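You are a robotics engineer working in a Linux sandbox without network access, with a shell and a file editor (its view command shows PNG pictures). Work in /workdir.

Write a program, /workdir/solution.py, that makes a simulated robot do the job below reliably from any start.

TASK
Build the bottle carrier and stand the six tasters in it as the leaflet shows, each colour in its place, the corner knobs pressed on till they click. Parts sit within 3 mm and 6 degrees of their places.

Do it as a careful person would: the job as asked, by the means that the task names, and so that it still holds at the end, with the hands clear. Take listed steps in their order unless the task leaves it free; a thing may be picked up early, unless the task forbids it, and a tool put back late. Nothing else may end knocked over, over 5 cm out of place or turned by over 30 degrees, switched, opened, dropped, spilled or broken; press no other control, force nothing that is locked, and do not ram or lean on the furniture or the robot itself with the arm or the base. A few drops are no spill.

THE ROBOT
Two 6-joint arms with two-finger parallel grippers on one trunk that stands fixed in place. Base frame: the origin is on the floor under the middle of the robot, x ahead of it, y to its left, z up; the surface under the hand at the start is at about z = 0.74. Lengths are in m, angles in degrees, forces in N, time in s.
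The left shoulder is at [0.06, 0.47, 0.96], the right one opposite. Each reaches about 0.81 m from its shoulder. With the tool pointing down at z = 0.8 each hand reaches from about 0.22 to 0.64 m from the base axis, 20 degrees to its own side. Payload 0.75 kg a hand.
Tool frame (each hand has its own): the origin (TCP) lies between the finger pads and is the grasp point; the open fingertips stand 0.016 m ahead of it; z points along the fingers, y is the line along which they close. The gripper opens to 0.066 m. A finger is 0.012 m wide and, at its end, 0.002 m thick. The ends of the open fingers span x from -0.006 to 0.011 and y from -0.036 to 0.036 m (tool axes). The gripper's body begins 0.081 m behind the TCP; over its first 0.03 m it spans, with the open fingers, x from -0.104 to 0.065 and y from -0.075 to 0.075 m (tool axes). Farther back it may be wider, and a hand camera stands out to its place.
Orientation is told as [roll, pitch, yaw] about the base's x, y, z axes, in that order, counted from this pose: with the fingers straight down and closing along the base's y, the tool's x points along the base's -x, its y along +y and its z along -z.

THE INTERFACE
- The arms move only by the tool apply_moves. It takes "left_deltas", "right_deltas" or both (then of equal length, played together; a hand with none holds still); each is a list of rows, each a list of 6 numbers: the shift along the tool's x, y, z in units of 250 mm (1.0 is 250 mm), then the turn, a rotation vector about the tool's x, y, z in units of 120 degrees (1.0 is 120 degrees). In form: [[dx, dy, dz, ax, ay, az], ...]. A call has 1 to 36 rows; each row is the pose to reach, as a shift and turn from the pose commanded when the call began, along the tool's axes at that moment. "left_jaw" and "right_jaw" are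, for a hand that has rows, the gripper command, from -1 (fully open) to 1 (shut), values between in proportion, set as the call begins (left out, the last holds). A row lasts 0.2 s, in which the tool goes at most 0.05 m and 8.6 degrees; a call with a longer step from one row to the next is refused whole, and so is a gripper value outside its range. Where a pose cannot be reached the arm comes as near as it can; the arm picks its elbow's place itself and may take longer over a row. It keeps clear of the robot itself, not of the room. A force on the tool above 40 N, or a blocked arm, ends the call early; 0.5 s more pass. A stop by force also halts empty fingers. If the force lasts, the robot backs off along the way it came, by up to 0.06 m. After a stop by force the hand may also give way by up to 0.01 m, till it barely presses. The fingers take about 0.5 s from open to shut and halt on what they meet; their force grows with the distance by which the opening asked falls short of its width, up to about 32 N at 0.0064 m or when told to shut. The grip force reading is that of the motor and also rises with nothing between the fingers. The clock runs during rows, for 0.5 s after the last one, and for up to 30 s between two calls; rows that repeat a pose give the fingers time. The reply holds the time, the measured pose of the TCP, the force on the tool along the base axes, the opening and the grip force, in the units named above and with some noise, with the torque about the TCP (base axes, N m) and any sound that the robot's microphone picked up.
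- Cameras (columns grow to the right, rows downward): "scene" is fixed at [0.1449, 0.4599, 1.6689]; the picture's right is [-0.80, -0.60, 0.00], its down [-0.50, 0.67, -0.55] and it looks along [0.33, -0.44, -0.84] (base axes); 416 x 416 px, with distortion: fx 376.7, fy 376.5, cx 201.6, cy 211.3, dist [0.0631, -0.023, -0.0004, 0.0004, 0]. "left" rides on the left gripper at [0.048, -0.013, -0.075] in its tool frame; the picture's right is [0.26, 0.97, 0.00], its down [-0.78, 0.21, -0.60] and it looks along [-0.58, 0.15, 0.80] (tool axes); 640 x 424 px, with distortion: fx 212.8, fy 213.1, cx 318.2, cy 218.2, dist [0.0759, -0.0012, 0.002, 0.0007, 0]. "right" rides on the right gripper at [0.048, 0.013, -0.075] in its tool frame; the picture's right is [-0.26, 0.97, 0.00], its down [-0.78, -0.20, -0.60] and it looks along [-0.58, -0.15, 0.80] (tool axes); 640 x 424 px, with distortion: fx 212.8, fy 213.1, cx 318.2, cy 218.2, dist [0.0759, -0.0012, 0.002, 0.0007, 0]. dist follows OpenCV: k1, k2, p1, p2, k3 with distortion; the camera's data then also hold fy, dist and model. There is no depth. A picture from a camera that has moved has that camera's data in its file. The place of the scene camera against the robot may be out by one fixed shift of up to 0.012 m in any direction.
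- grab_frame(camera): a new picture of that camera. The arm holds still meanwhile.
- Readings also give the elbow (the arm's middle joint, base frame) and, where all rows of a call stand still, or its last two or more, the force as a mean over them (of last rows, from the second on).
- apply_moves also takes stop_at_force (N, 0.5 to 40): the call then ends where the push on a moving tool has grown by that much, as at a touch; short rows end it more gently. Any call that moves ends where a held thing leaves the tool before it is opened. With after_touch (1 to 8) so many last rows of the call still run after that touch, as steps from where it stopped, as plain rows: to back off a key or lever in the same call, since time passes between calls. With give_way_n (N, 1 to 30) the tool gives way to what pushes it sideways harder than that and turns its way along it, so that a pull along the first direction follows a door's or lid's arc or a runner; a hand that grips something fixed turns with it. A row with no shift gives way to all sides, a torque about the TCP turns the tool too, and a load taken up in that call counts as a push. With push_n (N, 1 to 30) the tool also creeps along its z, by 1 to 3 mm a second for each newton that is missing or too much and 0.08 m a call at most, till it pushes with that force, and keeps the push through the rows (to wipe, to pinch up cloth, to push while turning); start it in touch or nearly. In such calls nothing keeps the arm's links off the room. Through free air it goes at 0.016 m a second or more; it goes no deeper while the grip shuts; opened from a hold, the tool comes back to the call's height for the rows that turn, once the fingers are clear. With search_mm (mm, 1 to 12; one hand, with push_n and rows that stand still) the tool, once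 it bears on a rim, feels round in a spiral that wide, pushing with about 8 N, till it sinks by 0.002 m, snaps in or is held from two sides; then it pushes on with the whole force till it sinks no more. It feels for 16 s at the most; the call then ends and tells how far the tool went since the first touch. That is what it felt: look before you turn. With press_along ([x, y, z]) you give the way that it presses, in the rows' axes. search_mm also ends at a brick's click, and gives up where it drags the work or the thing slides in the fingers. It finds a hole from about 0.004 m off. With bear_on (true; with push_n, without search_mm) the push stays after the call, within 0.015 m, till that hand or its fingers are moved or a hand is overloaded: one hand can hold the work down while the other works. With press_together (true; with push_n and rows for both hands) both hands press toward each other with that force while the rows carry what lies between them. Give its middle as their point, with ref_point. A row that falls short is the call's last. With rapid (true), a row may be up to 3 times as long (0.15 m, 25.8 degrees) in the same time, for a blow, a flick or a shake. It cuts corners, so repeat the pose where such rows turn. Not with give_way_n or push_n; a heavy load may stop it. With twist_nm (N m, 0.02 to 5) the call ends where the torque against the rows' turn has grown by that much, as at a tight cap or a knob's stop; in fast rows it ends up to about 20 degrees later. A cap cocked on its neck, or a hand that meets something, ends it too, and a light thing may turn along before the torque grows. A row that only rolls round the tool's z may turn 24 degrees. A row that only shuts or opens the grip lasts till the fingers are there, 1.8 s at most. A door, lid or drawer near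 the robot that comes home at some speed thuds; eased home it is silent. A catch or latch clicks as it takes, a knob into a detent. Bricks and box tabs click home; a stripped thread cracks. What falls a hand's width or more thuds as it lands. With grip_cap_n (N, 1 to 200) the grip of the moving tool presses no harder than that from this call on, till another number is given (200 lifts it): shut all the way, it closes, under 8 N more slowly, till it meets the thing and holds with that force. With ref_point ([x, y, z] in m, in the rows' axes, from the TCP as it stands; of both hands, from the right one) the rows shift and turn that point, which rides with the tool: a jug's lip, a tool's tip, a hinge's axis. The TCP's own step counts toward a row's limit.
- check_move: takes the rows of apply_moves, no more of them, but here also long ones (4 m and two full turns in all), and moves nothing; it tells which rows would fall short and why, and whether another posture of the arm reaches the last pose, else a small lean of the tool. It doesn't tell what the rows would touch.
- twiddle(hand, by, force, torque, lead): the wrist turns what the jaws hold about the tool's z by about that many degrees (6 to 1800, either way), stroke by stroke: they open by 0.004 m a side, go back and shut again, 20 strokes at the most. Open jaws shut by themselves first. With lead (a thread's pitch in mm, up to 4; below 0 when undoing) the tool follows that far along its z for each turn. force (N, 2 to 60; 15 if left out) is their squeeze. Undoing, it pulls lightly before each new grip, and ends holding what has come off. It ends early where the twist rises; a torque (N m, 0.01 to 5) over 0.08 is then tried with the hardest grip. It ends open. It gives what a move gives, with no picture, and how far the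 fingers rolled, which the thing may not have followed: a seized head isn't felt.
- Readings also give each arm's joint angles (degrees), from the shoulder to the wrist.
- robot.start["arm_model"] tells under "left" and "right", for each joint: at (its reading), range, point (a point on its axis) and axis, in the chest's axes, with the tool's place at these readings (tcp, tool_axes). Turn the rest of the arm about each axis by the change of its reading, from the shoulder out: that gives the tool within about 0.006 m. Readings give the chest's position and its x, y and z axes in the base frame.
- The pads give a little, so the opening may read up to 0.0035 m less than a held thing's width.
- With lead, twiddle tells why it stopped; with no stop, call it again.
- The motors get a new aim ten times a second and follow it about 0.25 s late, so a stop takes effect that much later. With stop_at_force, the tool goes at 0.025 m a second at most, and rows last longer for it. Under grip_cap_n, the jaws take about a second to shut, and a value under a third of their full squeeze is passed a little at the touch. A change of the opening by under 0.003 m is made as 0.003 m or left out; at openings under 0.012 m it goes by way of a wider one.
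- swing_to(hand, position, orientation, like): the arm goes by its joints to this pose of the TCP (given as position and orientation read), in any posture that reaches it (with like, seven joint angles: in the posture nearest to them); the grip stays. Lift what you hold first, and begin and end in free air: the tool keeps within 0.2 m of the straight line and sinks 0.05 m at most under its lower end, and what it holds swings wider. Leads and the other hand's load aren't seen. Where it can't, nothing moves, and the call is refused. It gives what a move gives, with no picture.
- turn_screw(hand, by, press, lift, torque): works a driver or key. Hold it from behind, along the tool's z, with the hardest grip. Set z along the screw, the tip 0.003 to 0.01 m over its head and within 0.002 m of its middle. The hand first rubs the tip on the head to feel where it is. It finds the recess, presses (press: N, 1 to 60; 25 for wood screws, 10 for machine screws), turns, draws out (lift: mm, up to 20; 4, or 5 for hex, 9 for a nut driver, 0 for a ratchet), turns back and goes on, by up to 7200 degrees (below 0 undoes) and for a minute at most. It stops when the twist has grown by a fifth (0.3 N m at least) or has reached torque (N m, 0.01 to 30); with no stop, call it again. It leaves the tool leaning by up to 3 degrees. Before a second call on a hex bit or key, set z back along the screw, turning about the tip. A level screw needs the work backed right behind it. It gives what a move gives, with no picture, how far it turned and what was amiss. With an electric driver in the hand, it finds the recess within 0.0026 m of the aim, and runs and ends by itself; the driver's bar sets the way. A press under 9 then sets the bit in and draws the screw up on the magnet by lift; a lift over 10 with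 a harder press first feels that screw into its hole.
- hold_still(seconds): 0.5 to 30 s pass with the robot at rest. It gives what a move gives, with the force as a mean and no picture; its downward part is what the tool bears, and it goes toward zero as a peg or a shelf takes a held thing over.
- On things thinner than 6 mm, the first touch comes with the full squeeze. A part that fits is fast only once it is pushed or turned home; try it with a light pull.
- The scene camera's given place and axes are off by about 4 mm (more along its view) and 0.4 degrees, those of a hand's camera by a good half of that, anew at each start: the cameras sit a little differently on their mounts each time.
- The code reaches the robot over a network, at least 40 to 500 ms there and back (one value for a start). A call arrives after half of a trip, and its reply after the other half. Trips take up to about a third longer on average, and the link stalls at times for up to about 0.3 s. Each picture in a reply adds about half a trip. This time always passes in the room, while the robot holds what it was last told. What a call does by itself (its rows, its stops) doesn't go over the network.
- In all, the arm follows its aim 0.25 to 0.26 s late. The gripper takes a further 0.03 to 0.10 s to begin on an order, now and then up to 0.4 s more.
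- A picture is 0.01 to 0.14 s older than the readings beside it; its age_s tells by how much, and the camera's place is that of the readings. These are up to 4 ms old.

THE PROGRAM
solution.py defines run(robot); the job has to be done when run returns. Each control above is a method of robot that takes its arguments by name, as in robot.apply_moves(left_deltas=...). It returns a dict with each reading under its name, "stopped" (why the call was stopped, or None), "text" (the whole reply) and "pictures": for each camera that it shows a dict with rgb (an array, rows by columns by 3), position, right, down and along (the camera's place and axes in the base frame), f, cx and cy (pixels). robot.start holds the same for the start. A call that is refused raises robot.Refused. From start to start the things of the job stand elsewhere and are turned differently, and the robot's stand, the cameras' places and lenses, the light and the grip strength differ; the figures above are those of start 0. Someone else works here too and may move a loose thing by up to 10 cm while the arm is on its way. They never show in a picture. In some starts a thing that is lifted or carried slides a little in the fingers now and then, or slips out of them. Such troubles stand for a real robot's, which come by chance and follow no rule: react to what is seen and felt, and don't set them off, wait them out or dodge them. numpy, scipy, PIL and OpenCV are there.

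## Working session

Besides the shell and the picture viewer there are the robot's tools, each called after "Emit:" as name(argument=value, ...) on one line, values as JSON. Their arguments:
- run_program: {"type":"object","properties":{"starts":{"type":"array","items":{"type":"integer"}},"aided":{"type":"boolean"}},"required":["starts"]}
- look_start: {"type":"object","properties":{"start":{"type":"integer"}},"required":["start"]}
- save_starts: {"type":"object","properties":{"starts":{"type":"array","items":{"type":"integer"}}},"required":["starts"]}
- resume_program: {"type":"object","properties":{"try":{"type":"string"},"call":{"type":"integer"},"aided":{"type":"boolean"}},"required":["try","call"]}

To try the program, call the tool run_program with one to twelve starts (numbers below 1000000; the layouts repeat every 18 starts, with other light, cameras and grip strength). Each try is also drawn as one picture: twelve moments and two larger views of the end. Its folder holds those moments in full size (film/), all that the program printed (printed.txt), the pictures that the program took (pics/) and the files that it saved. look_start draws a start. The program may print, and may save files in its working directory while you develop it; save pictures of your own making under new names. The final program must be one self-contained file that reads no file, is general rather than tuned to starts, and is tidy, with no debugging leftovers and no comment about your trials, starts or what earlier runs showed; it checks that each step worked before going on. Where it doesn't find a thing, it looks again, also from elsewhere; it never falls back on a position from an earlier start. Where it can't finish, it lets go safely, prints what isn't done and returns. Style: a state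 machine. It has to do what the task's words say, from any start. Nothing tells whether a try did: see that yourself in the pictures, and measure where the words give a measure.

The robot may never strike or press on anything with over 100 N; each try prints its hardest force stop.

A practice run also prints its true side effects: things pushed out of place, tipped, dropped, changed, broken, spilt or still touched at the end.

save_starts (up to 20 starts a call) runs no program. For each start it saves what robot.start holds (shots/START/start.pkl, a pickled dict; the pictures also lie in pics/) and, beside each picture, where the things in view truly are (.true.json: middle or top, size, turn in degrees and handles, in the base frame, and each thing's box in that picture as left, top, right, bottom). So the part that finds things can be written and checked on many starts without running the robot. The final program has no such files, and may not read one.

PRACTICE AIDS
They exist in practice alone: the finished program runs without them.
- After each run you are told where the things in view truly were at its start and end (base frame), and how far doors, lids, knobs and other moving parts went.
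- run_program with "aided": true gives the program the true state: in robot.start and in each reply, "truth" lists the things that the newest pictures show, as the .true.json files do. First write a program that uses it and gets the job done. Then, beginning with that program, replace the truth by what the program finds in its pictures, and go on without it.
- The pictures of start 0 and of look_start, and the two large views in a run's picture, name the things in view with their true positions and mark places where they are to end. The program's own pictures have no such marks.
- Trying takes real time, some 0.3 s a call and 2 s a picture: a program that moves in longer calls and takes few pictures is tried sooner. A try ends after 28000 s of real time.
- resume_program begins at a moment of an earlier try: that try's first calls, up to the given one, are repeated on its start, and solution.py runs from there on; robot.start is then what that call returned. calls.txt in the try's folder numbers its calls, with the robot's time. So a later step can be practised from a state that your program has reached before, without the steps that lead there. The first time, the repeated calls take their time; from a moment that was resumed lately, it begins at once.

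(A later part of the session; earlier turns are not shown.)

```bash
cd /workdir; cat dev/src/30_vision.py dev/src/40_arm.py
```

```text
# ---------------------------------------------------------------- pictures and shape fitting

Fit = namedtuple("Fit", "pose score count information")
BINS = 12
# Hues, and the saturation from which each of them counts as the colour of a bottle.
VIVID = (5, 12, 16, 20, 33, 36, 41, 47, 55, 70, 160, 170), (0.22, 0.45, 0.55, 1, 1, 0.55, 0.42, 0.33, 0.26, 0.2, 0.16, 1)


def table_grid(step, heights, left=0.66):
    """Points at these heights over the part of the table that the arms can work on, indexed by x, y and height."""
    axes = np.arange(0.16, 0.80, step), np.arange(-0.56, left, step), TABLE + np.atleast_1d(heights)
    return np.stack(np.meshgrid(*axes, indexing="ij"), -1)


class Shot:
    """A picture of a hand camera, with the arm's joints and opening at that moment."""

    def __init__(self, arm, picture, joints):
        self.arm, self.joints, self.opening = arm, joints, arm.opening
        self.rgb = picture["rgb"]
        self.size = np.array(self.rgb.shape[1::-1])
        self.focal = np.array([picture["f"], picture.get("fy", picture["f"])])
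        self.centre = np.array([picture["cx"], picture["cy"]]) - 0.45
        self.lens = np.array(picture.get("dist", np.zeros(5)), float)

    @property
    def pose(self):
        return self.arm.camera(self.joints)

    @property
    def tool(self):
        return self.arm.tool(self.joints)

    @cached_property
    def light(self):
        return (self.rgb.astype(np.float32) / 255) ** 2.2

    @cached_property
    def free(self):
        """Where the fingers don't cover the picture."""
        covered = np.zeros(self.rgb.shape[:2], np.uint8)
        for corners, side in product(FINGER, (-1, 1)):
            corners = (corners + [0, self.opening / 2, 0]) * [1, side, 1]
            points = np.linspace(corners[:, None], corners[None], 5).reshape(-1, 3)
            points = carry(inverse(self.arm.mount), points)
            hull = cv2.convexHull(self.project(points[points[:, 2] > 5 * MM]).astype(np.float32))
            cv2.fillConvexPoly(covered, np.round(hull).astype(np.int32), 1)
        return cv2.dilate(covered, np.ones((11, 11), np.uint8)) == 0

    @cached_property
    def colours(self):
        """Masks of the colours that matter, judged against the table's grey."""
        rgb = cv2.GaussianBlur(self.rgb.astype(np.float32), (0, 0), 0.7) + 1
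        seen, shown = self.sample(rgb, table_grid(0.01, 0))
        grey = seen[shown & (seen.min(-1) > 0.8 * seen.max(-1)) & (seen.max(-1) > 100)]
        white = np.median(grey, axis=0) if len(grey) > 40 else np.full(3, 190)
        hue, saturation, value = cv2.split(cv2.cvtColor(rgb / white.astype(np.float32), cv2.COLOR_RGB2HSV))
        hue = np.where(hue > 330, hue - 360, hue)
        vivid = (value > 0.3) & (saturation > np.interp(hue, *VIVID))
        return {"vivid": vivid, "red": vivid & (hue < 20), "yellow": vivid & (hue > 33) & (hue < 47),
                "green": vivid & (hue > 85),
                "base": (hue > 18) & (hue < 35) & (saturation > 0.24) & (saturation < 0.7) & (value > 0.62),
                "wood": (hue > 30) & (hue < 65) & (saturation > 0.1) & (value > 0.6) & ~vivid,
                "dark": np.clip((0.85 - value) / 0.35, 0, 1) * (saturation * value < 0.3) * ~vivid,
                "table": (saturation < np.interp(value, (0.8, 1.05), (0.13, 0.06))) & (value > 0.55)}

    def only(self, colour):
        """The same picture with nothing left in it but the mask of one colour."""
        plain = copy(self)
        plain.light = cv2.GaussianBlur(self.colours[colour].astype(np.float32), (0, 0), 1.5)[..., None].repeat(3, 2)
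        return plain

    def project(self, points):
        """Pixels of points given in the camera's frame."""
        depth = np.maximum(points[..., 2], MM)
        x, y = np.clip(points[..., 0] / depth, -6, 6), np.clip(points[..., 1] / depth, -6, 6)
        k1, k2, p1, p2, k3 = self.lens
        r = np.minimum(x * x + y * y, 6)
        scale = 1 + r * (k1 + r * (k2 + r * k3))
        return np.stack([x * scale + 2 * p1 * x * y + p2 * (r + 2 * x * x),
                         y * scale + 2 * p2 * x * y + p1 * (r + 2 * y * y)], -1) * self.focal + self.centre

    def shows(self, pixels, border=4):
        inside = ((pixels > border) & (pixels < self.size - 1 - border)).all(-1)
        return inside & self.at(self.free, pixels)

    def at(self, image, pixels):
        index = np.clip(np.rint(pixels).astype(int), 0, self.size - 1)
        return image[index[..., 1], index[..., 0]]

    def sample(self, image, points):
        """The image's values at points of the room, and whether the picture shows those points."""
        pixels = self.project(carry(inverse(self.pose), points))
        return self.at(image, pixels), self.shows(pixels)

    def contour(self, shape, pose, others=()):
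        """The shape's visible edge points, with their pixels and normals in the picture."""
        local = inverse(self.pose) @ pose
        eye = inverse(local)[:3, 3]
        points, tangents = shape.outline(eye)
        pixels = self.project(carry(local, points))
        step = self.project(carry(local, points + 0.1 * MM * tangents)) - pixels
        keep = np.flatnonzero(self.shows(pixels) & (np.linalg.norm(step, axis=1) > 0.02))
        keep = keep[~shape.hides(points[keep], eye)]
        keep = keep[~hidden(carry(pose, points[keep]), self.pose[:3, 3], others)]
        return points[keep], pixels[keep], unit(step[keep])[:, ::-1] * [-1, 1]

    def edges_near(self, pixels, normals, reach):
        """How far along its normal the likeliest edge lies from each pixel, and how clear it is (0 to 1)."""
        steps = np.arange(-reach - 1, reach + 1.01, 0.5)
        profile = 0
        for aside in (-1.5, 0, 1.5):
            grid = (pixels + aside * normals[:, ::-1] * [-1, 1])[:, None] + steps[:, None] * normals[:, None]
            profile = profile + cv2.remap(self.light, grid.astype(np.float32), None, cv2.INTER_CUBIC,
                                          borderMode=cv2.BORDER_REPLICATE) / 3
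        slope = np.linalg.norm(profile[:, 2:] - profile[:, :-2], axis=2)
        slope *= 9 / (profile.mean((1, 2))[:, None] + 0.02) ** 0.55
        before, middle, after = slope[:, :-2], slope[:, 1:-1], slope[:, 2:]
        steps = steps[2:-2]
        merit = np.minimum(middle, 1.5) * np.exp(-0.5 * (steps / (0.6 * reach)) ** 2)
        merit *= (middle >= before) & (middle > after)
        best = np.arange(len(pixels)), merit.argmax(1)
        fine = 0.25 * (before - after)[best] / np.minimum((before - 2 * middle + after)[best], -1e-6)
        return steps[best[1]] + np.clip(fine, -0.5, 0.5), np.minimum(middle[best], 1) * (merit[best] > 0)

    def edge_maps(self):
        """For each direction of the normal, how much nearer each pixel is to such an edge than its surroundings."""
        image = self.rgb.astype(np.float32)
        dx, dy = cv2.Sobel(image, -1, 1, 0) / 4, cv2.Sobel(image, -1, 0, 1) / 4
        xx, xy, yy = (dx * dx).sum(2), (dx * dy).sum(2), (dy * dy).sum(2)
        size, angle = np.sqrt(xx + yy), 0.5 * np.arctan2(2 * xy, xx - yy)
        strength = size / (size + 20) * self.free
        maps = [cv2.GaussianBlur((strength * np.cos(angle - k * np.pi / BINS) ** 12).astype(np.float32), (0, 0), 1.2)
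                for k in range(BINS)]
        return np.array([image - 0.6 * cv2.blur(image, (21, 21)) for image in maps])


def share(shots, colour, points, unless=None):
    """For each point, in what share of the pictures that show it it has the colour; few pictures count for less."""
    total, count = 0, 0.5
    for shot in shots:
        pixels = shot.project(carry(inverse(shot.pose), points))
        shown = shot.shows(pixels) & ~shot.at(shot.colours[unless], pixels) if unless else shot.shows(pixels)
        total, count = total + shot.at(shot.colours[colour], pixels) * shown, count + shown
    return total / count


def fit(shape, pose, shots, doubt, reaches=(4, 3, 2, 2), others=(), expected=None):
    """Moves the shape till its edges lie on those in the pictures.

    doubt tells how far, in its own axes, the shape may be from the expected pose.
    """
    expected = pose if expected is None else expected
    probes = motion(np.vstack([np.zeros(6), 1e-5 * np.eye(6)]))
    cameras = [inverse(shot.pose) for shot in shots]
    for reach in reaches:
        views = []
        for shot, camera in zip(shots, cameras):
            points, pixels, normals = shot.contour(shape, pose, others)
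            if len(points):
                offsets, clarity = shot.edges_near(pixels, normals, reach)
                views.append((shot, camera, points, normals, pixels + offsets[:, None] * normals, clarity))
        if not views:
            return Fit(pose, 0.0, 0, np.zeros((6, 6)))
        clarity = np.concatenate([view[-1] for view in views])
        play = np.concatenate([shape.play(points) * shot.focal[0] / carry(camera @ pose, points)[:, Z]
                               for shot, camera, points, *_ in views])
        scatter = np.hypot(0.22 * reach, play)
        for _ in range(3):
            misses = np.hstack([((shot.project(carry(camera @ pose @ probes, points)) - goals) * normals).sum(-1)
                                for shot, camera, points, normals, goals, _ in views])
            slopes = (misses[1:] - misses[0]) / 1e-5
            weighted = slopes * clarity * 0.44 ** 2 / (scatter ** 2 + misses[0] ** 2)
            information = weighted @ slopes.T
            pull = weighted @ misses[0] + gap(expected, pose) / doubt ** 2
            pose = pose @ motion(-np.linalg.solve(information + np.diag(doubt ** -2), pull))
    return Fit(pose, (clarity * (np.abs(misses[0]) < np.hypot(0.9, play))).mean(), len(clarity), information)


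def search(shape, pose, shots, axes, others=(), best=3):
    """The likeliest poses on a grid about this one; axes maps each axis of a motion to its trial values."""
    grid = np.zeros([len(values) for values in axes.values()] + [6])
    for axis, values in zip(axes, np.meshgrid(*axes.values(), indexing="ij")):
        grid[..., axis] = values
    poses = pose @ motion(grid.reshape(-1, 6))
    merit = np.zeros(len(poses))
    for shot in shots:
        points, _, normals = shot.contour(shape, pose, others)
        every = max(1, len(points) // 200)
        points, normals = points[::every], normals[::every]
        bins = np.rint(np.arctan2(normals[:, 1], normals[:, 0]) / np.pi * BINS).astype(int) % BINS
        pixels = shot.project(carry(inverse(shot.pose) @ poses, points))
        index = np.clip(np.rint(pixels).astype(int), 0, shot.size - 1)
        merit += every * (shot.edge_maps()[bins, index[..., 1], index[..., 0]] * shot.shows(pixels)).sum(1)
    peaks = np.flatnonzero(merit >= ndimage.maximum_filter(merit.reshape(grid.shape[:-1]), 3).ravel())
    return poses[peaks[np.argsort(-merit[peaks])[:best]]]


def span(limit, step):
    count = round(limit / step)
    return np.arange(-count, count + 1) * step


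def best_of(fits):
    return max(fits, key=lambda found: found.score * found.count / (found.count + 30))


def clearest(shots, shape, pose, count):
    """The pictures that show the most of the shape."""
    def seen(shot):
        return shot.sample(shot.free, carry(pose, shape.skin))[1].mean() ** 2 / distance(shot.pose, pose)
    return sorted(shots, key=seen)[-count:]


# ---------------------------------------------------------------- the arms

UPPER_ARM, FOREARM, HAND, BEND = np.hypot(0.3, 0.06), 0.3, 0.1997, np.arctan2(0.06, 0.3)
LOWEST = np.array([-120, -70, 27, -150, 14, -168]) * DEG
HIGHEST = np.array([120, 66, 165, 150, 120, 168]) * DEG
STIFFNESS = np.array([87, 258, 240, 45, 94, 17])
CHANCE = np.random.default_rng(0)
OPEN, REACH, OVERHEAD = 0.066, 0.598, TABLE + 0.135
# How far joint offsets, the shoulder's place and the camera's seat may be from what the readings assume.
ERROR_DOUBT = np.r_[np.array([0.7, 0.5, 0.5, 2.5, 2.5, 2.5]) * DEG, np.array([8, 3, 3]) * MM, spread(2.5, 0.25)]


class Arm:
    """One arm: its kinematics, the errors of its readings, and moves that allow for sag and friction."""

    def __init__(self, robot, side):
        self.robot, self.side = robot, side
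        self.sign = 1 if side == "left" else -1
        self.shoulder = np.array([0.06, 0.47 * self.sign, 0.96])
        self.seat = shift(47.7 * MM, -12.6 * MM * self.sign, -75.1 * MM) \
            @ turn(Z, (90.04 - 14.82 * self.sign) * DEG) @ turn(X, -36.62 * DEG)
        self.parking = shift(0.24, self.shoulder[Y], 1.04) @ DOWN
        self.errors = np.zeros(15)
        self.sag_error, self.lag_error = np.zeros((2, 6))
        self.camera_offsets = []
        self.aim, self.load, self.clicked = None, [], False
        self.note(robot.start)

    # ---- kinematics

    def forward(self, joints):
        waist, shoulder, elbow, twist, pitch, roll = np.moveaxis(joints, -1, 0)
        return (shift(*self.shoulder) @ turn(Z, waist) @ turn(Y, shoulder + BEND) @ shift(z=UPPER_ARM)
                @ turn(Y, elbow - BEND) @ shift(z=FOREARM) @ turn(Z, twist) @ turn(Y, pitch) @ turn(Z, roll)
                @ shift(z=HAND))

    def backward(self, pose):
        x, y, z = np.moveaxis(pose[..., :3, 3] - HAND * pose[..., :3, 2] - self.shoulder, -1, 0)
        bend = np.arccos(np.clip((x * x + y * y + z * z - UPPER_ARM ** 2 - FOREARM ** 2)
                                 / (2 * UPPER_ARM * FOREARM), -1, 1))
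        waist = np.arctan2(y, x)
        lean = np.arctan2(np.hypot(x, y), z) - np.arctan2(FOREARM * np.sin(bend), UPPER_ARM + FOREARM * np.cos(bend))
        rest = inverse(turn(Z, waist) @ turn(Y, lean + bend)) @ pose
        return np.stack([waist, lean - BEND, bend + BEND, np.arctan2(rest[..., 1, 2], rest[..., 0, 2]),
                         np.arccos(np.clip(rest[..., 2, 2], -1, 1)), np.arctan2(rest[..., 2, 1], -rest[..., 2, 0])], -1)

    def tool(self, joints=None):
        """Where the tool truly is at these joint readings."""
        return shift(*self.errors[6:9]) @ self.forward((self.joints if joints is None else joints) + self.errors[:6])

    @property
    def mount(self):
        return self.seat @ motion(self.errors[9:])

    def camera(self, joints):
        return self.tool(joints) @ self.mount

    def solve(self, pose):
        """The joint readings at which the tool is truly at the pose."""
        return self.backward(shift(*-self.errors[6:9]) @ pose) - self.errors[:6]

    def leeway(self, pose):
        """How far the joints stay from their limits at the pose; below 0 it is out of reach."""
        joints = self.solve(pose)
        return np.minimum(joints - LOWEST, HIGHEST - joints).min(-1)

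    def stretch(self, pose):
        """The way from the shoulder to the wrist at the pose."""
        return pose[..., :3, 3] - HAND * pose[..., :3, 2] - self.shoulder - self.errors[6:9]

    def raised(self, pose, heights):
        """The pose lifted by the heights, and drawn in where the arm is too short for that."""
        poses = shift(z=heights) @ pose
        way = self.stretch(poses)
        most = np.maximum(REACH, np.linalg.norm(self.stretch(pose), axis=-1)) ** 2 - way[..., Z] ** 2
        keep = np.minimum(np.sqrt(np.maximum(most, 0)) / np.hypot(way[..., X], way[..., Y]), 1)
        return shift((keep - 1) * way[..., X], (keep - 1) * way[..., Y]) @ poses

    def viewpoint(self, point, away, yaw, lean=0, sway=0):
        """A tool pose above everything that points at the point; no farther away or more aslant than it has to be."""
        outward = np.arctan2(*(point - self.shoulder)[1::-1])
        roll = np.clip((yaw - outward + np.pi) % (2 * np.pi) - np.pi, -150 * DEG, 150 * DEG)
        leans, aways = (grid.ravel() for grid in np.meshgrid(np.linspace(lean, 60 * DEG, 25), away + np.arange(12) / 100))
        poses = (shift(*point) @ turn(Z, outward) @ turn(Y, -leans) @ turn(X, sway) @ turn(Z, roll) @ DOWN
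                 @ shift(z=-aways))
        able = (self.leeway(poses) > 3 * DEG) & (carry(poses, self.points)[..., Z].min(-1) > OVERHEAD - 0.01)
        return poses[able.argmax()] if able.any() else None

    def sag(self, joints):
        """How far the joints hang beyond their aim, and how far friction lets them trail it."""
        reach = UPPER_ARM * np.sin(joints[1] + BEND) + FOREARM * np.sin(joints[1] + joints[2])
        lever = (turn(Y, joints[1] + joints[2]) @ turn(Z, joints[3]) @ turn(Y, joints[4]))[0, 2]
        return (np.array([0, 2.3 * reach, 0.4, 0, 0.37 * lever, 0]) * DEG + self.sag_error,
                np.array([0.24, 1.5 * reach, 0.33, 0.1, 0.1, 0.27]) * DEG + self.lag_error)

    # ---- readings and pictures

    def listen(self, reply):
        sounds = [line for line in reply.get("text", "").splitlines() if line.startswith("heard")]
        self.clicked |= any("snap" in sound or "click" in sound for sound in sounds)
        return reply

    def note(self, reply):
        self.reply = self.listen(reply)
        turned = Rotation.from_euler("xyz", reply[self.side + "_orientation"], degrees=True).as_matrix()
        self.read = frame(turned, reply[self.side + "_position"]) @ DOWN
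        self.joints = self.backward(self.read)
        self.opening = reply[self.side + "_gripper_width"]

    def picture(self):
        picture = self.listen(self.robot.grab_frame(camera=self.side))["pictures"][self.side]
        axes = Rotation.from_matrix(np.transpose([picture["right"], picture["down"], picture["along"]]))
        read = frame(axes.as_matrix(), picture["position"]) @ inverse(self.seat)
        self.camera_offsets.append(self.read[:3, 3] - read[:3, 3])
        return Shot(self, picture, self.backward(shift(*np.median(self.camera_offsets, axis=0)) @ read))

    # ---- moves

    def swing(self, joints):
        """Goes to the joints in one sweep, which also tells the motors' aim again."""
        self.aim = joints - self.sag(joints)[0]
        pose = self.forward(self.aim)
        angles = Rotation.from_matrix((pose @ DOWN)[:3, :3]).as_euler("xyz", degrees=True)
        posture = np.insert(joints / DEG * [-self.sign, 1, 1, -self.sign, 1, -self.sign], 2, 0)
        self.note(self.robot.swing_to(hand=self.side, position=pose[:3, 3].tolist(),
                                      orientation=angles.tolist(), like=posture.tolist()))

    def send(self, aims, **options):
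        """Gives the motors these aims, one row or more for each."""
        path = [self.aim]
        for aim in aims:
            step = gap(self.forward(path[-1]), self.forward(aim))
            count = int(max(np.linalg.norm(step[:3]) / 0.046, np.linalg.norm(step[3:]) / (8 * DEG))) + 1
            path += list(np.linspace(path[-1], aim, count + 1)[1:])
        for first in range(1, len(path), 36):
            part = np.array(path[first:first + 36])
            rows = gap(self.forward(self.aim), self.forward(part)) / np.repeat([0.25, 120 * DEG], 3)
            self.note(self.robot.apply_moves(**{self.side + "_deltas": rows.tolist()}, **options))
            self.aim = self.joints if self.reply["stopped"] else part[-1]
            if self.reply["stopped"]:
                raise Trouble(f"the {self.side} arm was stopped: {self.reply['stopped']}")

    def follow(self, path, learn=True, **options):
        """Goes through the joint readings of the path, then centres the aims in the friction band."""
        aims, last, way = [], self.joints, np.zeros(6)
        for joints in path:
            moving = np.abs(joints - last) > 0.02 * DEG
            way, last = np.where(moving, np.sign(joints - last), way), np.where(moving, joints, last)
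            sag, lag = self.sag(joints)
            aims.append(np.where(way, joints - sag + way * lag, self.aim))
        self.send(aims + 2 * aims[-1:] + [aims[-1] - way * lag], **options)
        if learn:
            miss = np.clip(self.joints - path[-1], -0.5 * DEG, 0.5 * DEG)
            self.sag_error += 0.15 * miss * np.abs(way)
            self.lag_error -= 0.07 * miss * way

    def line(self, goal, pace=0.02, **options):
        """Moves the tool straight to the goal, by pace in each row."""
        start = self.tool()
        step = gap(start, goal)
        count = int(max(np.linalg.norm(step[:3]), np.linalg.norm(step[3:]) * 0.2) / pace) + 1
        poses = start @ motion(np.outer(np.arange(1, count + 1) / count, step))
        if self.leeway(poses).min() < -6 * DEG:
            raise Trouble(f"the {self.side} arm can't reach along the line")
        self.follow(self.solve(poses), **options)

    def settle(self, goal, tolerance):
        """Moves straight to the goal, and again while the pads are farther from it than the tolerance."""
        for _ in range(4):
            self.line(goal, pace=0.012)
            if distance(self.tool() @ PAD, goal @ PAD) < tolerance:
                return

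    @property
    def points(self):
        """Points all over the hand and what it holds, in the tool frame."""
        return np.vstack([hand_points(OPEN), *self.load])

    def way_up(self, pose, pace=0.025):
        """Joint readings that take the hand from the pose to above everything."""
        height = max(OVERHEAD - carry(pose, self.points)[:, Z].min(), 0)
        return self.solve(self.raised(pose, np.linspace(0, height, int(height / pace) + 2)))

    def travel(self, goal):
        """Goes up, over everything and down to the goal."""
        up, down = self.way_up(self.tool()), self.way_up(goal)[::-1]
        count = int(np.abs((down[0] - up[-1]) * [2, 2, 1.6, 1, 1, 0.9]).max() / (6 * DEG)) + 3
        across = up[-1] + np.outer(0.5 - 0.5 * np.cos(np.linspace(0, np.pi, count)), down[0] - up[-1])[1:-1]
        for _ in range(3):
            lowest = carry(self.tool(across), self.points)[..., Z].min(-1)
            across[:, 1] -= np.maximum(OVERHEAD - lowest, 0) / 0.5
        self.follow(np.vstack([up[1:], across, down]))

    def jaws(self, opening, **options):
        """Opens the fingers to a width or, with 0, grips; returns the opening reached."""
        command = {self.side + "_deltas": [[0] * 6] * 3, self.side + "_jaw": float(1 - 2 * min(opening / OPEN, 1))}
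        self.note(self.robot.apply_moves(**command, **options))
        return self.opening

    def crossing(self, entry, point):
        """How the joints' errors show at a point of the tool, once the shoulder has dipped it to the entry's height.

        Returns the joints at the entry pose, how the point rises with each, and its six errors for each.
        """
        target = self.solve(entry)
        slopes = gap(self.tool(target) @ point, self.tool(target + 1e-4 * np.eye(6)) @ point) / 1e-4
        rise = slopes[:, :3] @ (entry @ point)[Z, :3]
        return target, rise, slopes - np.outer(rise / rise[1], slopes[1])

    def poised(self, entry, point, tolerance):
        target, _, slopes = self.crossing(entry, point)
        return np.linalg.norm((self.joints - target) @ slopes / tolerance) < 1

    def take_aim(self, entry, point, tolerance, lift):
        """Poises the tool over the entry pose, so that a dip of the shoulder alone takes the point through it.

        Only the waist turns smoothly; the other joints move in small jumps, so they are drawn back and set anew
        till they happen to stop well. tolerance is the error allowed in each of the point's six axes.
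        """
        target, rise, slopes = self.crossing(entry, point)
        slopes, joint_axes = slopes / tolerance, np.eye(6)
        above = target + joint_axes[1] * lift / rise[1]
        if np.abs(self.joints - above).max() > 0.6 * DEG:
            self.follow([above + joint_axes[1] * 4 * MM / rise[1], above])
        for count in range(12):
            miss = (self.joints - target) @ slopes
            if np.linalg.norm(miss) < 1 + count / 24:
                return
            cures = []
            for joint in (0, 2, 3, 4, 5):
                free = sorted({0, joint})
                step = np.linalg.lstsq(slopes[free].T, -miss, rcond=None)[0] @ joint_axes[free]
                cures.append((np.linalg.norm(miss + step @ slopes) + 0.45 * (joint > 0), joint, step))
            _, joint, step = min(cures, key=lambda cure: cure[0])
            back = joint_axes[joint] * np.sign(rise[joint]) * CHANCE.uniform(0.7, 1.3) * DEG * (joint > 0)
            self.follow([self.joints + step + back, self.joints + step])

    def dip(self, depth, point):
        """Lowers a point of the tool by the shoulder alone."""
        rise = self.crossing(self.tool(), point)[1][1]
        self.follow(self.joints - np.outer(np.linspace(0, depth, 6)[1:] / rise, np.eye(6)[1]), learn=False)

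    def press(self, joints, force, point):
        """Has a point of the tool, which bears on something at these joints, push with a force given in the base frame."""
        places = (self.tool(joints + 1e-4 * np.vstack([np.zeros(6), np.eye(6)])) @ point)[:, :3, 3]
        torques = (places[1:] - places[0]) @ force / 1e-4
        sag, lag = self.sag(joints)
        aim = joints - sag + torques / STIFFNESS + np.clip(torques / STIFFNESS, -lag, lag)
        self.send([*np.linspace(self.aim, aim, 5)[1:], aim])
```

```bash
cd /workdir; cat dev/src/50_calibration.py dev/src/60_finding.py
```

```text
# ---------------------------------------------------------------- calibration

Sighting = namedtuple("Sighting", "arm joints seen weight spot")


def weight_of(information, floor):
    """The matrix that turns an error of a fitted pose into standard deviations."""
    return np.linalg.cholesky(np.linalg.inv(np.linalg.inv(information + np.eye(6)) + np.diag(floor ** 2))).T


class Calibration:
    """Estimates the errors of both arms from the fingers and the base as their cameras see them."""

    def __init__(self, arms):
        self.arms, self.fingers, self.sightings, self.spots = arms, {}, [], []

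    def see_fingers(self, shots):
        """Finds the fingers in the mean of some pictures, where they stand out against a blurred room."""
        mean = copy(shots[0])
        mean.light, mean.free = np.mean([shot.light for shot in shots], axis=0), np.ones(mean.rgb.shape[:2], bool)
        edges = FINGER_EDGES + [0, mean.opening / 2, 0]
        shape = Wires(np.vstack([edges, edges * [1, -1, 1]]))
        found = best_of(fit(shape, mean.tool @ shift(x, y), [mean], spread(5, 0.4), (12, 8, 5, 3, 2, 2))
                        for x, y in product(span(4 * MM, 4 * MM), repeat=2))
        if found.score < 0.6:
            raise Trouble(f"the {mean.arm.side} camera doesn't show its fingers clearly")
        mount = inverse(found.pose) @ mean.pose
        self.fingers[mean.arm] = mount, weight_of(found.information, spread(0.15, 0.05))
        mean.arm.errors[9:] = gap(mean.arm.seat, mount)

    def new_spot(self, pose):
        """From now on the base stands near this pose."""
        self.spots.append([pose[0, 3], pose[1, 3], heading(pose)])

    @property
    def base(self):
        return on_table(*self.spots[-1])

    def see_base(self, shot, found):
        pose = min((found.pose, found.pose @ turn(Z, np.pi)), key=lambda p: np.abs(gap(self.base, p)[5]))
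        flip = np.kron(np.eye(2), (inverse(pose) @ found.pose)[:3, :3])
        self.sightings.append(Sighting(shot.arm, shot.joints, inverse(shot.pose) @ pose,
                                       weight_of(flip @ found.information @ flip, spread(0.35, 0.15)),
                                       len(self.spots) - 1))

    def update(self):
        """Solves for the errors and for where the base stood; drops sightings that don't agree with the rest."""
        start = np.r_[np.ravel([arm.errors for arm in self.arms]), np.ravel(self.spots)]
        scale = np.r_[ERROR_DOUBT, ERROR_DOUBT, np.tile([5 * MM, 5 * MM, DEG], len(self.spots))]
        misses = self.misses(least_squares(self.misses, start, x_scale=scale, loss="soft_l1", f_scale=1.5).x)
        worst = np.linalg.norm(misses[:6 * len(self.sightings)].reshape(-1, 6), axis=1)
        if worst.max(initial=0) > 12:
            del self.sightings[worst.argmax()]
            self.update()

    def misses(self, values):
        for arm, errors in zip(self.arms, values[:30].reshape(2, 15)):
            arm.errors = errors.copy()
        self.spots = values[30:].reshape(-1, 3).tolist()
        rows = np.zeros((len(self.sightings), 6))
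        for arm in self.arms:
            own = [i for i, sighting in enumerate(self.sightings) if sighting.arm is arm]
            if own:
                joints, seen, weight, spot = map(np.array, zip(*(self.sightings[i][1:] for i in own)))
                errors = gap(arm.camera(joints) @ seen, on_table(*np.array(self.spots)[spot].T))
                rows[own] = (weight @ errors[..., None])[..., 0]
        fingers = [weight @ gap(inverse(mount), inverse(arm.mount)) for arm, (mount, weight) in self.fingers.items()]
        return np.r_[rows.ravel(), np.ravel(fingers), values[:30] / np.tile(ERROR_DOUBT, 2)]



# ---------------------------------------------------------------- finding things

FLAT = spread((20, 20, 1), (0.3, 0.3, 5))
ROUND = spread(10, (25, 25, 0.01))


def peaks(merit, size, count):
    """Indices of the highest local maxima."""
    tops = np.argwhere(merit >= ndimage.maximum_filter(merit, size))
    return tops[np.argsort(-merit[tuple(tops.T)])[:count]]


def slab_guesses(shots, slab, colours, count=3, others=()):
    """Poses at which a patch of the slab's size and colours lies on the table, apart from the other things."""
    step, half = 5 * MM, slab.high[0]
    grid = table_grid(step, half[2])[:, :, 0]
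    inner = np.minimum(sum(share(shots, colour, grid) for colour in colours), 1)
    for shape, pose in others:
        inner[shape.clearance(carry(inverse(pose), grid)) < 0.02] = 0
    table = share(shots, "table", grid)
    x, y = np.meshgrid(span(0.22, step), span(0.22, step), indexing="ij")
    yaws, merit = np.arange(0, np.pi, 5 * DEG), []
    for yaw in yaws:
        out = np.maximum(np.abs(x * np.cos(yaw) + y * np.sin(yaw)) - half[0],
                         np.abs(y * np.cos(yaw) - x * np.sin(yaw)) - half[1])
        inside, around = (cv2.filter2D(image, -1, mask / mask.sum(), borderType=cv2.BORDER_CONSTANT)
                          for image, mask in ((inner, out < 0), (table, (out > 0) & (out < 0.025))))
        merit.append(inside * np.sqrt(np.maximum(around, 0)))
    return [on_table(*grid[i, j, :2], yaws[k]) for k, i, j in peaks(np.array(merit), (9, 11, 11), count)]


def fit_base_loosely(shot, guesses):
    """The base in one picture of a camera whose pose may be off by some degrees."""
    doubt, fits = spread(20, 5), []
    for guess in guesses:
        for tilt in ((0, 0), (1, 1), (1, -1), (-1, 1), (-1, -1)):
            start = guess @ motion(np.r_[0, 0, 0, np.multiply(tilt, 2.5 * DEG), 0])
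            fits.append(fit(BASE, start, [shot], doubt, (12, 8, 6, 4, 3, 2, 2)))
            if fits[-1].score > 0.84 and fits[-1].count > 200:
                return fits[-1]
    return best_of(fits)


def find_base(shots):
    """Where the base stands, roughly; None unless one picture shows it clearly or two agree on it."""
    for guess in slab_guesses(shots, BASE, ("base",)):
        headings = []
        for shot in clearest(shots, BASE, guess, 3)[::-1]:
            own = slab_guesses([shot], BASE, ("base",), 1)[0]
            found = fit_base_loosely(shot, own @ turn(Z, np.array([0, 15, -15, 30, -30, 90, 60, -60]) * DEG))
            if found.score > 0.7 and found.count > 150 and distance(found.pose, guess) < 0.08:
                if found.score > 0.82 or any(abs(np.sin(heading(found.pose) - other)) < 0.1 for other in headings):
                    return on_table(*guess[:2, 3], heading(found.pose))
                headings.append(heading(found.pose))
    return None


def find_rack(shots, rack):
    """The rack, given as one shape with the boards in it."""
    fits = []
    for guess, half_turns in product(slab_guesses(shots, RACK, ("wood", "base", "dark"), 2), (0, 1)):
        guess = guess @ turn(Z, half_turns * np.pi)
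        views = clearest(shots, rack, guess, 4)
        axes = {X: span(16 * MM, 4 * MM), Y: span(24 * MM, 2 * MM), 5: span(4.5 * DEG, 1.5 * DEG)}
        fits.append(fit(rack, search(rack, guess, views, axes)[0], views, FLAT))
    return best_of(fits)


def find_tray(shots, others):
    guesses = [guess @ turn(Z, angle) for guess in slab_guesses(shots, TRAY, ("wood", "vivid"), 3, others)
               for angle in (0, np.pi / 2)]
    return best_of(fit(TRAY, guess, clearest(shots, TRAY, guess, 8), FLAT, (14, 10, 7, 5, 3, 2)) for guess in guesses)


def table_outline(shots):
    """The corners of the table top, as far as the arms can work on it."""
    grid = table_grid(4 * MM, 0)[:, :, 0]
    grey = ndimage.binary_opening(share(shots, "table", grid, unless="vivid") > 0.5, np.ones((3, 3)))
    labels, _ = ndimage.label(grey)
    large = np.bincount(labels.ravel())[labels] > 150
    return cv2.convexHull(grid[grey & large][:, :2].astype(np.float32))[:, 0].astype(float)


def inside(outline, points):
    """How far within the convex outline the points lie."""
    inward = unit(np.roll(outline, -1, 0) - outline)[:, ::-1] * [-1, 1]
    return (points[..., :2] @ inward.T - (outline * inward).sum(1)).min(-1)


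def rings(*sizes):
    """Points on circles about z, each given as (radius, z) in mm."""
    return np.array([(r * np.cos(a), r * np.sin(a), z) for r, z in sizes for a in np.arange(6) * 60 * DEG]) * MM


def axes_at(*slopes, step):
    """Directions all round, at these angles from straight up; all in degrees."""
    return [(turn(Z, yaw * DEG) @ turn(Y, slope * DEG))[:3, 2]
            for slope in slopes for yaw in range(0, 360 if slope % 180 else 1, step)]


def fit_bottle(guess, shots, others=()):
    views = clearest(shots, BOTTLE, guess, 7)
    rough = fit(BOTTLE.plain, guess, [shot.only("vivid") for shot in views], ROUND, (10, 6, 4), others)
    return best_of(fit(BOTTLE, rough.pose @ shift(z=slip), views, ROUND, (4, 3, 2), others)
                   for slip in span(4 * MM, 4 * MM))


def colour_of(pose, shots):
    """The name of the bottle at this pose, by its colour; None if little of it is vivid at all."""
    points = carry(pose, rings((12, -10), (12, 5), (6, 40)))
    colour = max(("red", "yellow", "green"), key=lambda colour: share(shots, colour, points).mean())
    return f"{colour} bottle" if share(shots, "vivid", points).mean() > 0.5 else None


def find_bottles(shots, others, count):
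    """Fits of the likeliest bottles that are not among the other things."""
    step = 6 * MM
    grid = table_grid(step, np.arange(0, 0.125, step), 0.3)
    evidence = share(shots, "vivid", grid) ** 2
    core = rings((15, -30), (15, -15), (15, 0), (15, 14), (7, 28), (7, 42))
    shell = rings((30, -25), (30, 5), (22, 42), (8, -55), (8, 57))
    found, taken, others = [], list(others), list(others)
    for _ in range(count + 3):
        if len(found) == count:
            break
        for shape, pose in taken:
            evidence[shape.clearance(carry(inverse(pose), grid)) < step] = 0
        smooth = ndimage.uniform_filter(evidence, 3)
        middles, trials = grid[smooth >= 0.75 * smooth.max()], []
        for axis in axes_at(0, 68, 90, 102, step=15):
            within, around = (ndimage.map_coordinates(
                evidence, ((middles[:, None] + carry(along(axis, 0 * UP), points) - grid[0, 0, 0]) / step).T,
                order=1).mean(0) for points in (core, shell))
            merit = within - 0.6 * around
            trials.append((merit.max(), along(axis, middles[merit.argmax()])))
        guess = max(trials, key=lambda trial: trial[0])[1]
        bottle = fit_bottle(guess, shots, others)
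        taken = [(BOTTLE, guess), (BOTTLE, bottle.pose)]
        if bottle.score > 0.45 and colour_of(bottle.pose, shots):
            found.append(bottle)
            others.append((BOTTLE, bottle.pose))
    return found


def open_views(shots, shape, pose, others, count):
    """The clearest of the pictures in which none of the other things hides the shape's middle."""
    views = [shot for shot in shots if not hidden(pose[None, :3, 3], shot.pose[:3, 3], others)[0]]
    return clearest(views or shots, shape, pose, count)


def hover(shape, pose, others):
    """How far the shape is from touching the table or one of the other things."""
    points = carry(pose, shape.skin)
    return min([points[:, 2].min() - TABLE]
               + [other.clearance(carry(inverse(place), points)).min() for other, place in others])


def fit_knob(middle, shots, others):
    """A knob near this point, however it lies."""
    near = [(shape, pose) for shape, pose in others if shape.clearance(carry(inverse(pose), middle[None])) < 0.04]
    views = open_views(shots, KNOB, frame(position=middle), [other for other in others if other[0] is not TRAY], 6)
    masks = [shot.only("dark") for shot in views]
    middle = fit(KNOB.plain, frame(position=middle), masks, spread(10, 0.01), (10, 6)).pose[:3, 3]

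    def merit(found):
        return found.score + 0.04 * found.pose[2, 2] - 40 * abs(hover(KNOB, found.pose, near))

    rough = [fit(KNOB.plain, along(axis, middle), masks, spread(10, (4, 4, 0.01)), (6, 4))
             for axis in axes_at(0, 35, 90, step=30)]
    rough = sorted((fit(KNOB, found.pose, views, ROUND, (4, 3)) for found in rough), key=merit)
    return max((fit(KNOB, found.pose @ turn(X, flip), views, ROUND, (3, 2, 2), near)
                for found in rough[-3:] for flip in (0, np.pi)), key=merit)


def find_knobs(shots, others, outline, count):
    """Fits of the likeliest knobs that are not among the other things."""
    grid = table_grid(3 * MM, np.arange(8, 24, 5) * MM, 0.3)
    dark = share(shots, "dark", grid, unless="vivid")
    merit = ndimage.uniform_filter(dark, (7, 7, 1)) - 0.8 * ndimage.uniform_filter(dark, (17, 17, 1))
    merit[inside(outline, grid) < 0] = 0
    found = []
    for middle in grid[tuple(peaks(merit, 7, count + 8).T)]:
        known = others + [(KNOB, knob.pose) for knob in found]
        if len(found) < count and all(shape.clearance(carry(inverse(pose), middle[None]))[0] > 3 * MM
                                      for shape, pose in known if shape is not TRAY):
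            knob = fit_knob(middle, shots, others)
            if knob.score > 0.5:
                found.append(knob)
    return found


def refit(shape, pose, shots, doubt, others=(), enough=0.7):
    """A thing that should be near the pose; it is sought a little farther where it doesn't show clearly there."""
    found = fit(shape, pose, shots, doubt, (5, 3, 2, 2), others)
    if found.score < enough:
        axes = {X: span(10 * MM, MM), Y: span(10 * MM, MM), 5: span(min(1.5 * doubt[5], 6 * DEG), DEG)}
        found = best_of([found] + [fit(shape, guess, shots, doubt, others=others)
                                   for guess in search(shape, pose, shots, axes, others)])
    return found


def between_pads(pose):
    """The nearest pose, in the tool frame, in which a thing's middle plane is that of the fingers."""
    return shift(pose[X, 3], 0, pose[Z, 3]) @ turn(Y, np.arctan2(-pose[X, Z], -pose[Z, Z])) @ DOWN


def fit_held(shape, in_hand, shot, others, margin):
    """The held thing, in the tool frame. It counts as having slid or pivoted where that fits better by the margin."""
    pads = shot.tool @ PAD
    held = Group([(shape, inverse(PAD) @ between_pads(in_hand))])
    doubt = spread((3, 0.15, 5), (0.3, 6, 0.15)) if isinstance(shape, Boxes) else spread((3, 0.4, 5), (2, 6, 0.01))
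    still = fit(held, pads, [shot], np.minimum(doubt, spread(0.1, 0.05)), (2,), others)
    moved = best_of(fit(held, shift(z=-slide) @ pads @ turn(Y, pivot), [shot], doubt, (4, 3, 2, 2), others, pads)
                    for slide, pivot in product((0, 5 * MM, 10 * MM), span(15 * DEG, 3 * DEG)))
    if moved.score < still.score + margin:
        return still._replace(pose=in_hand)
    return moved._replace(pose=inverse(shot.tool) @ moved.pose @ held.members[0][1])
```

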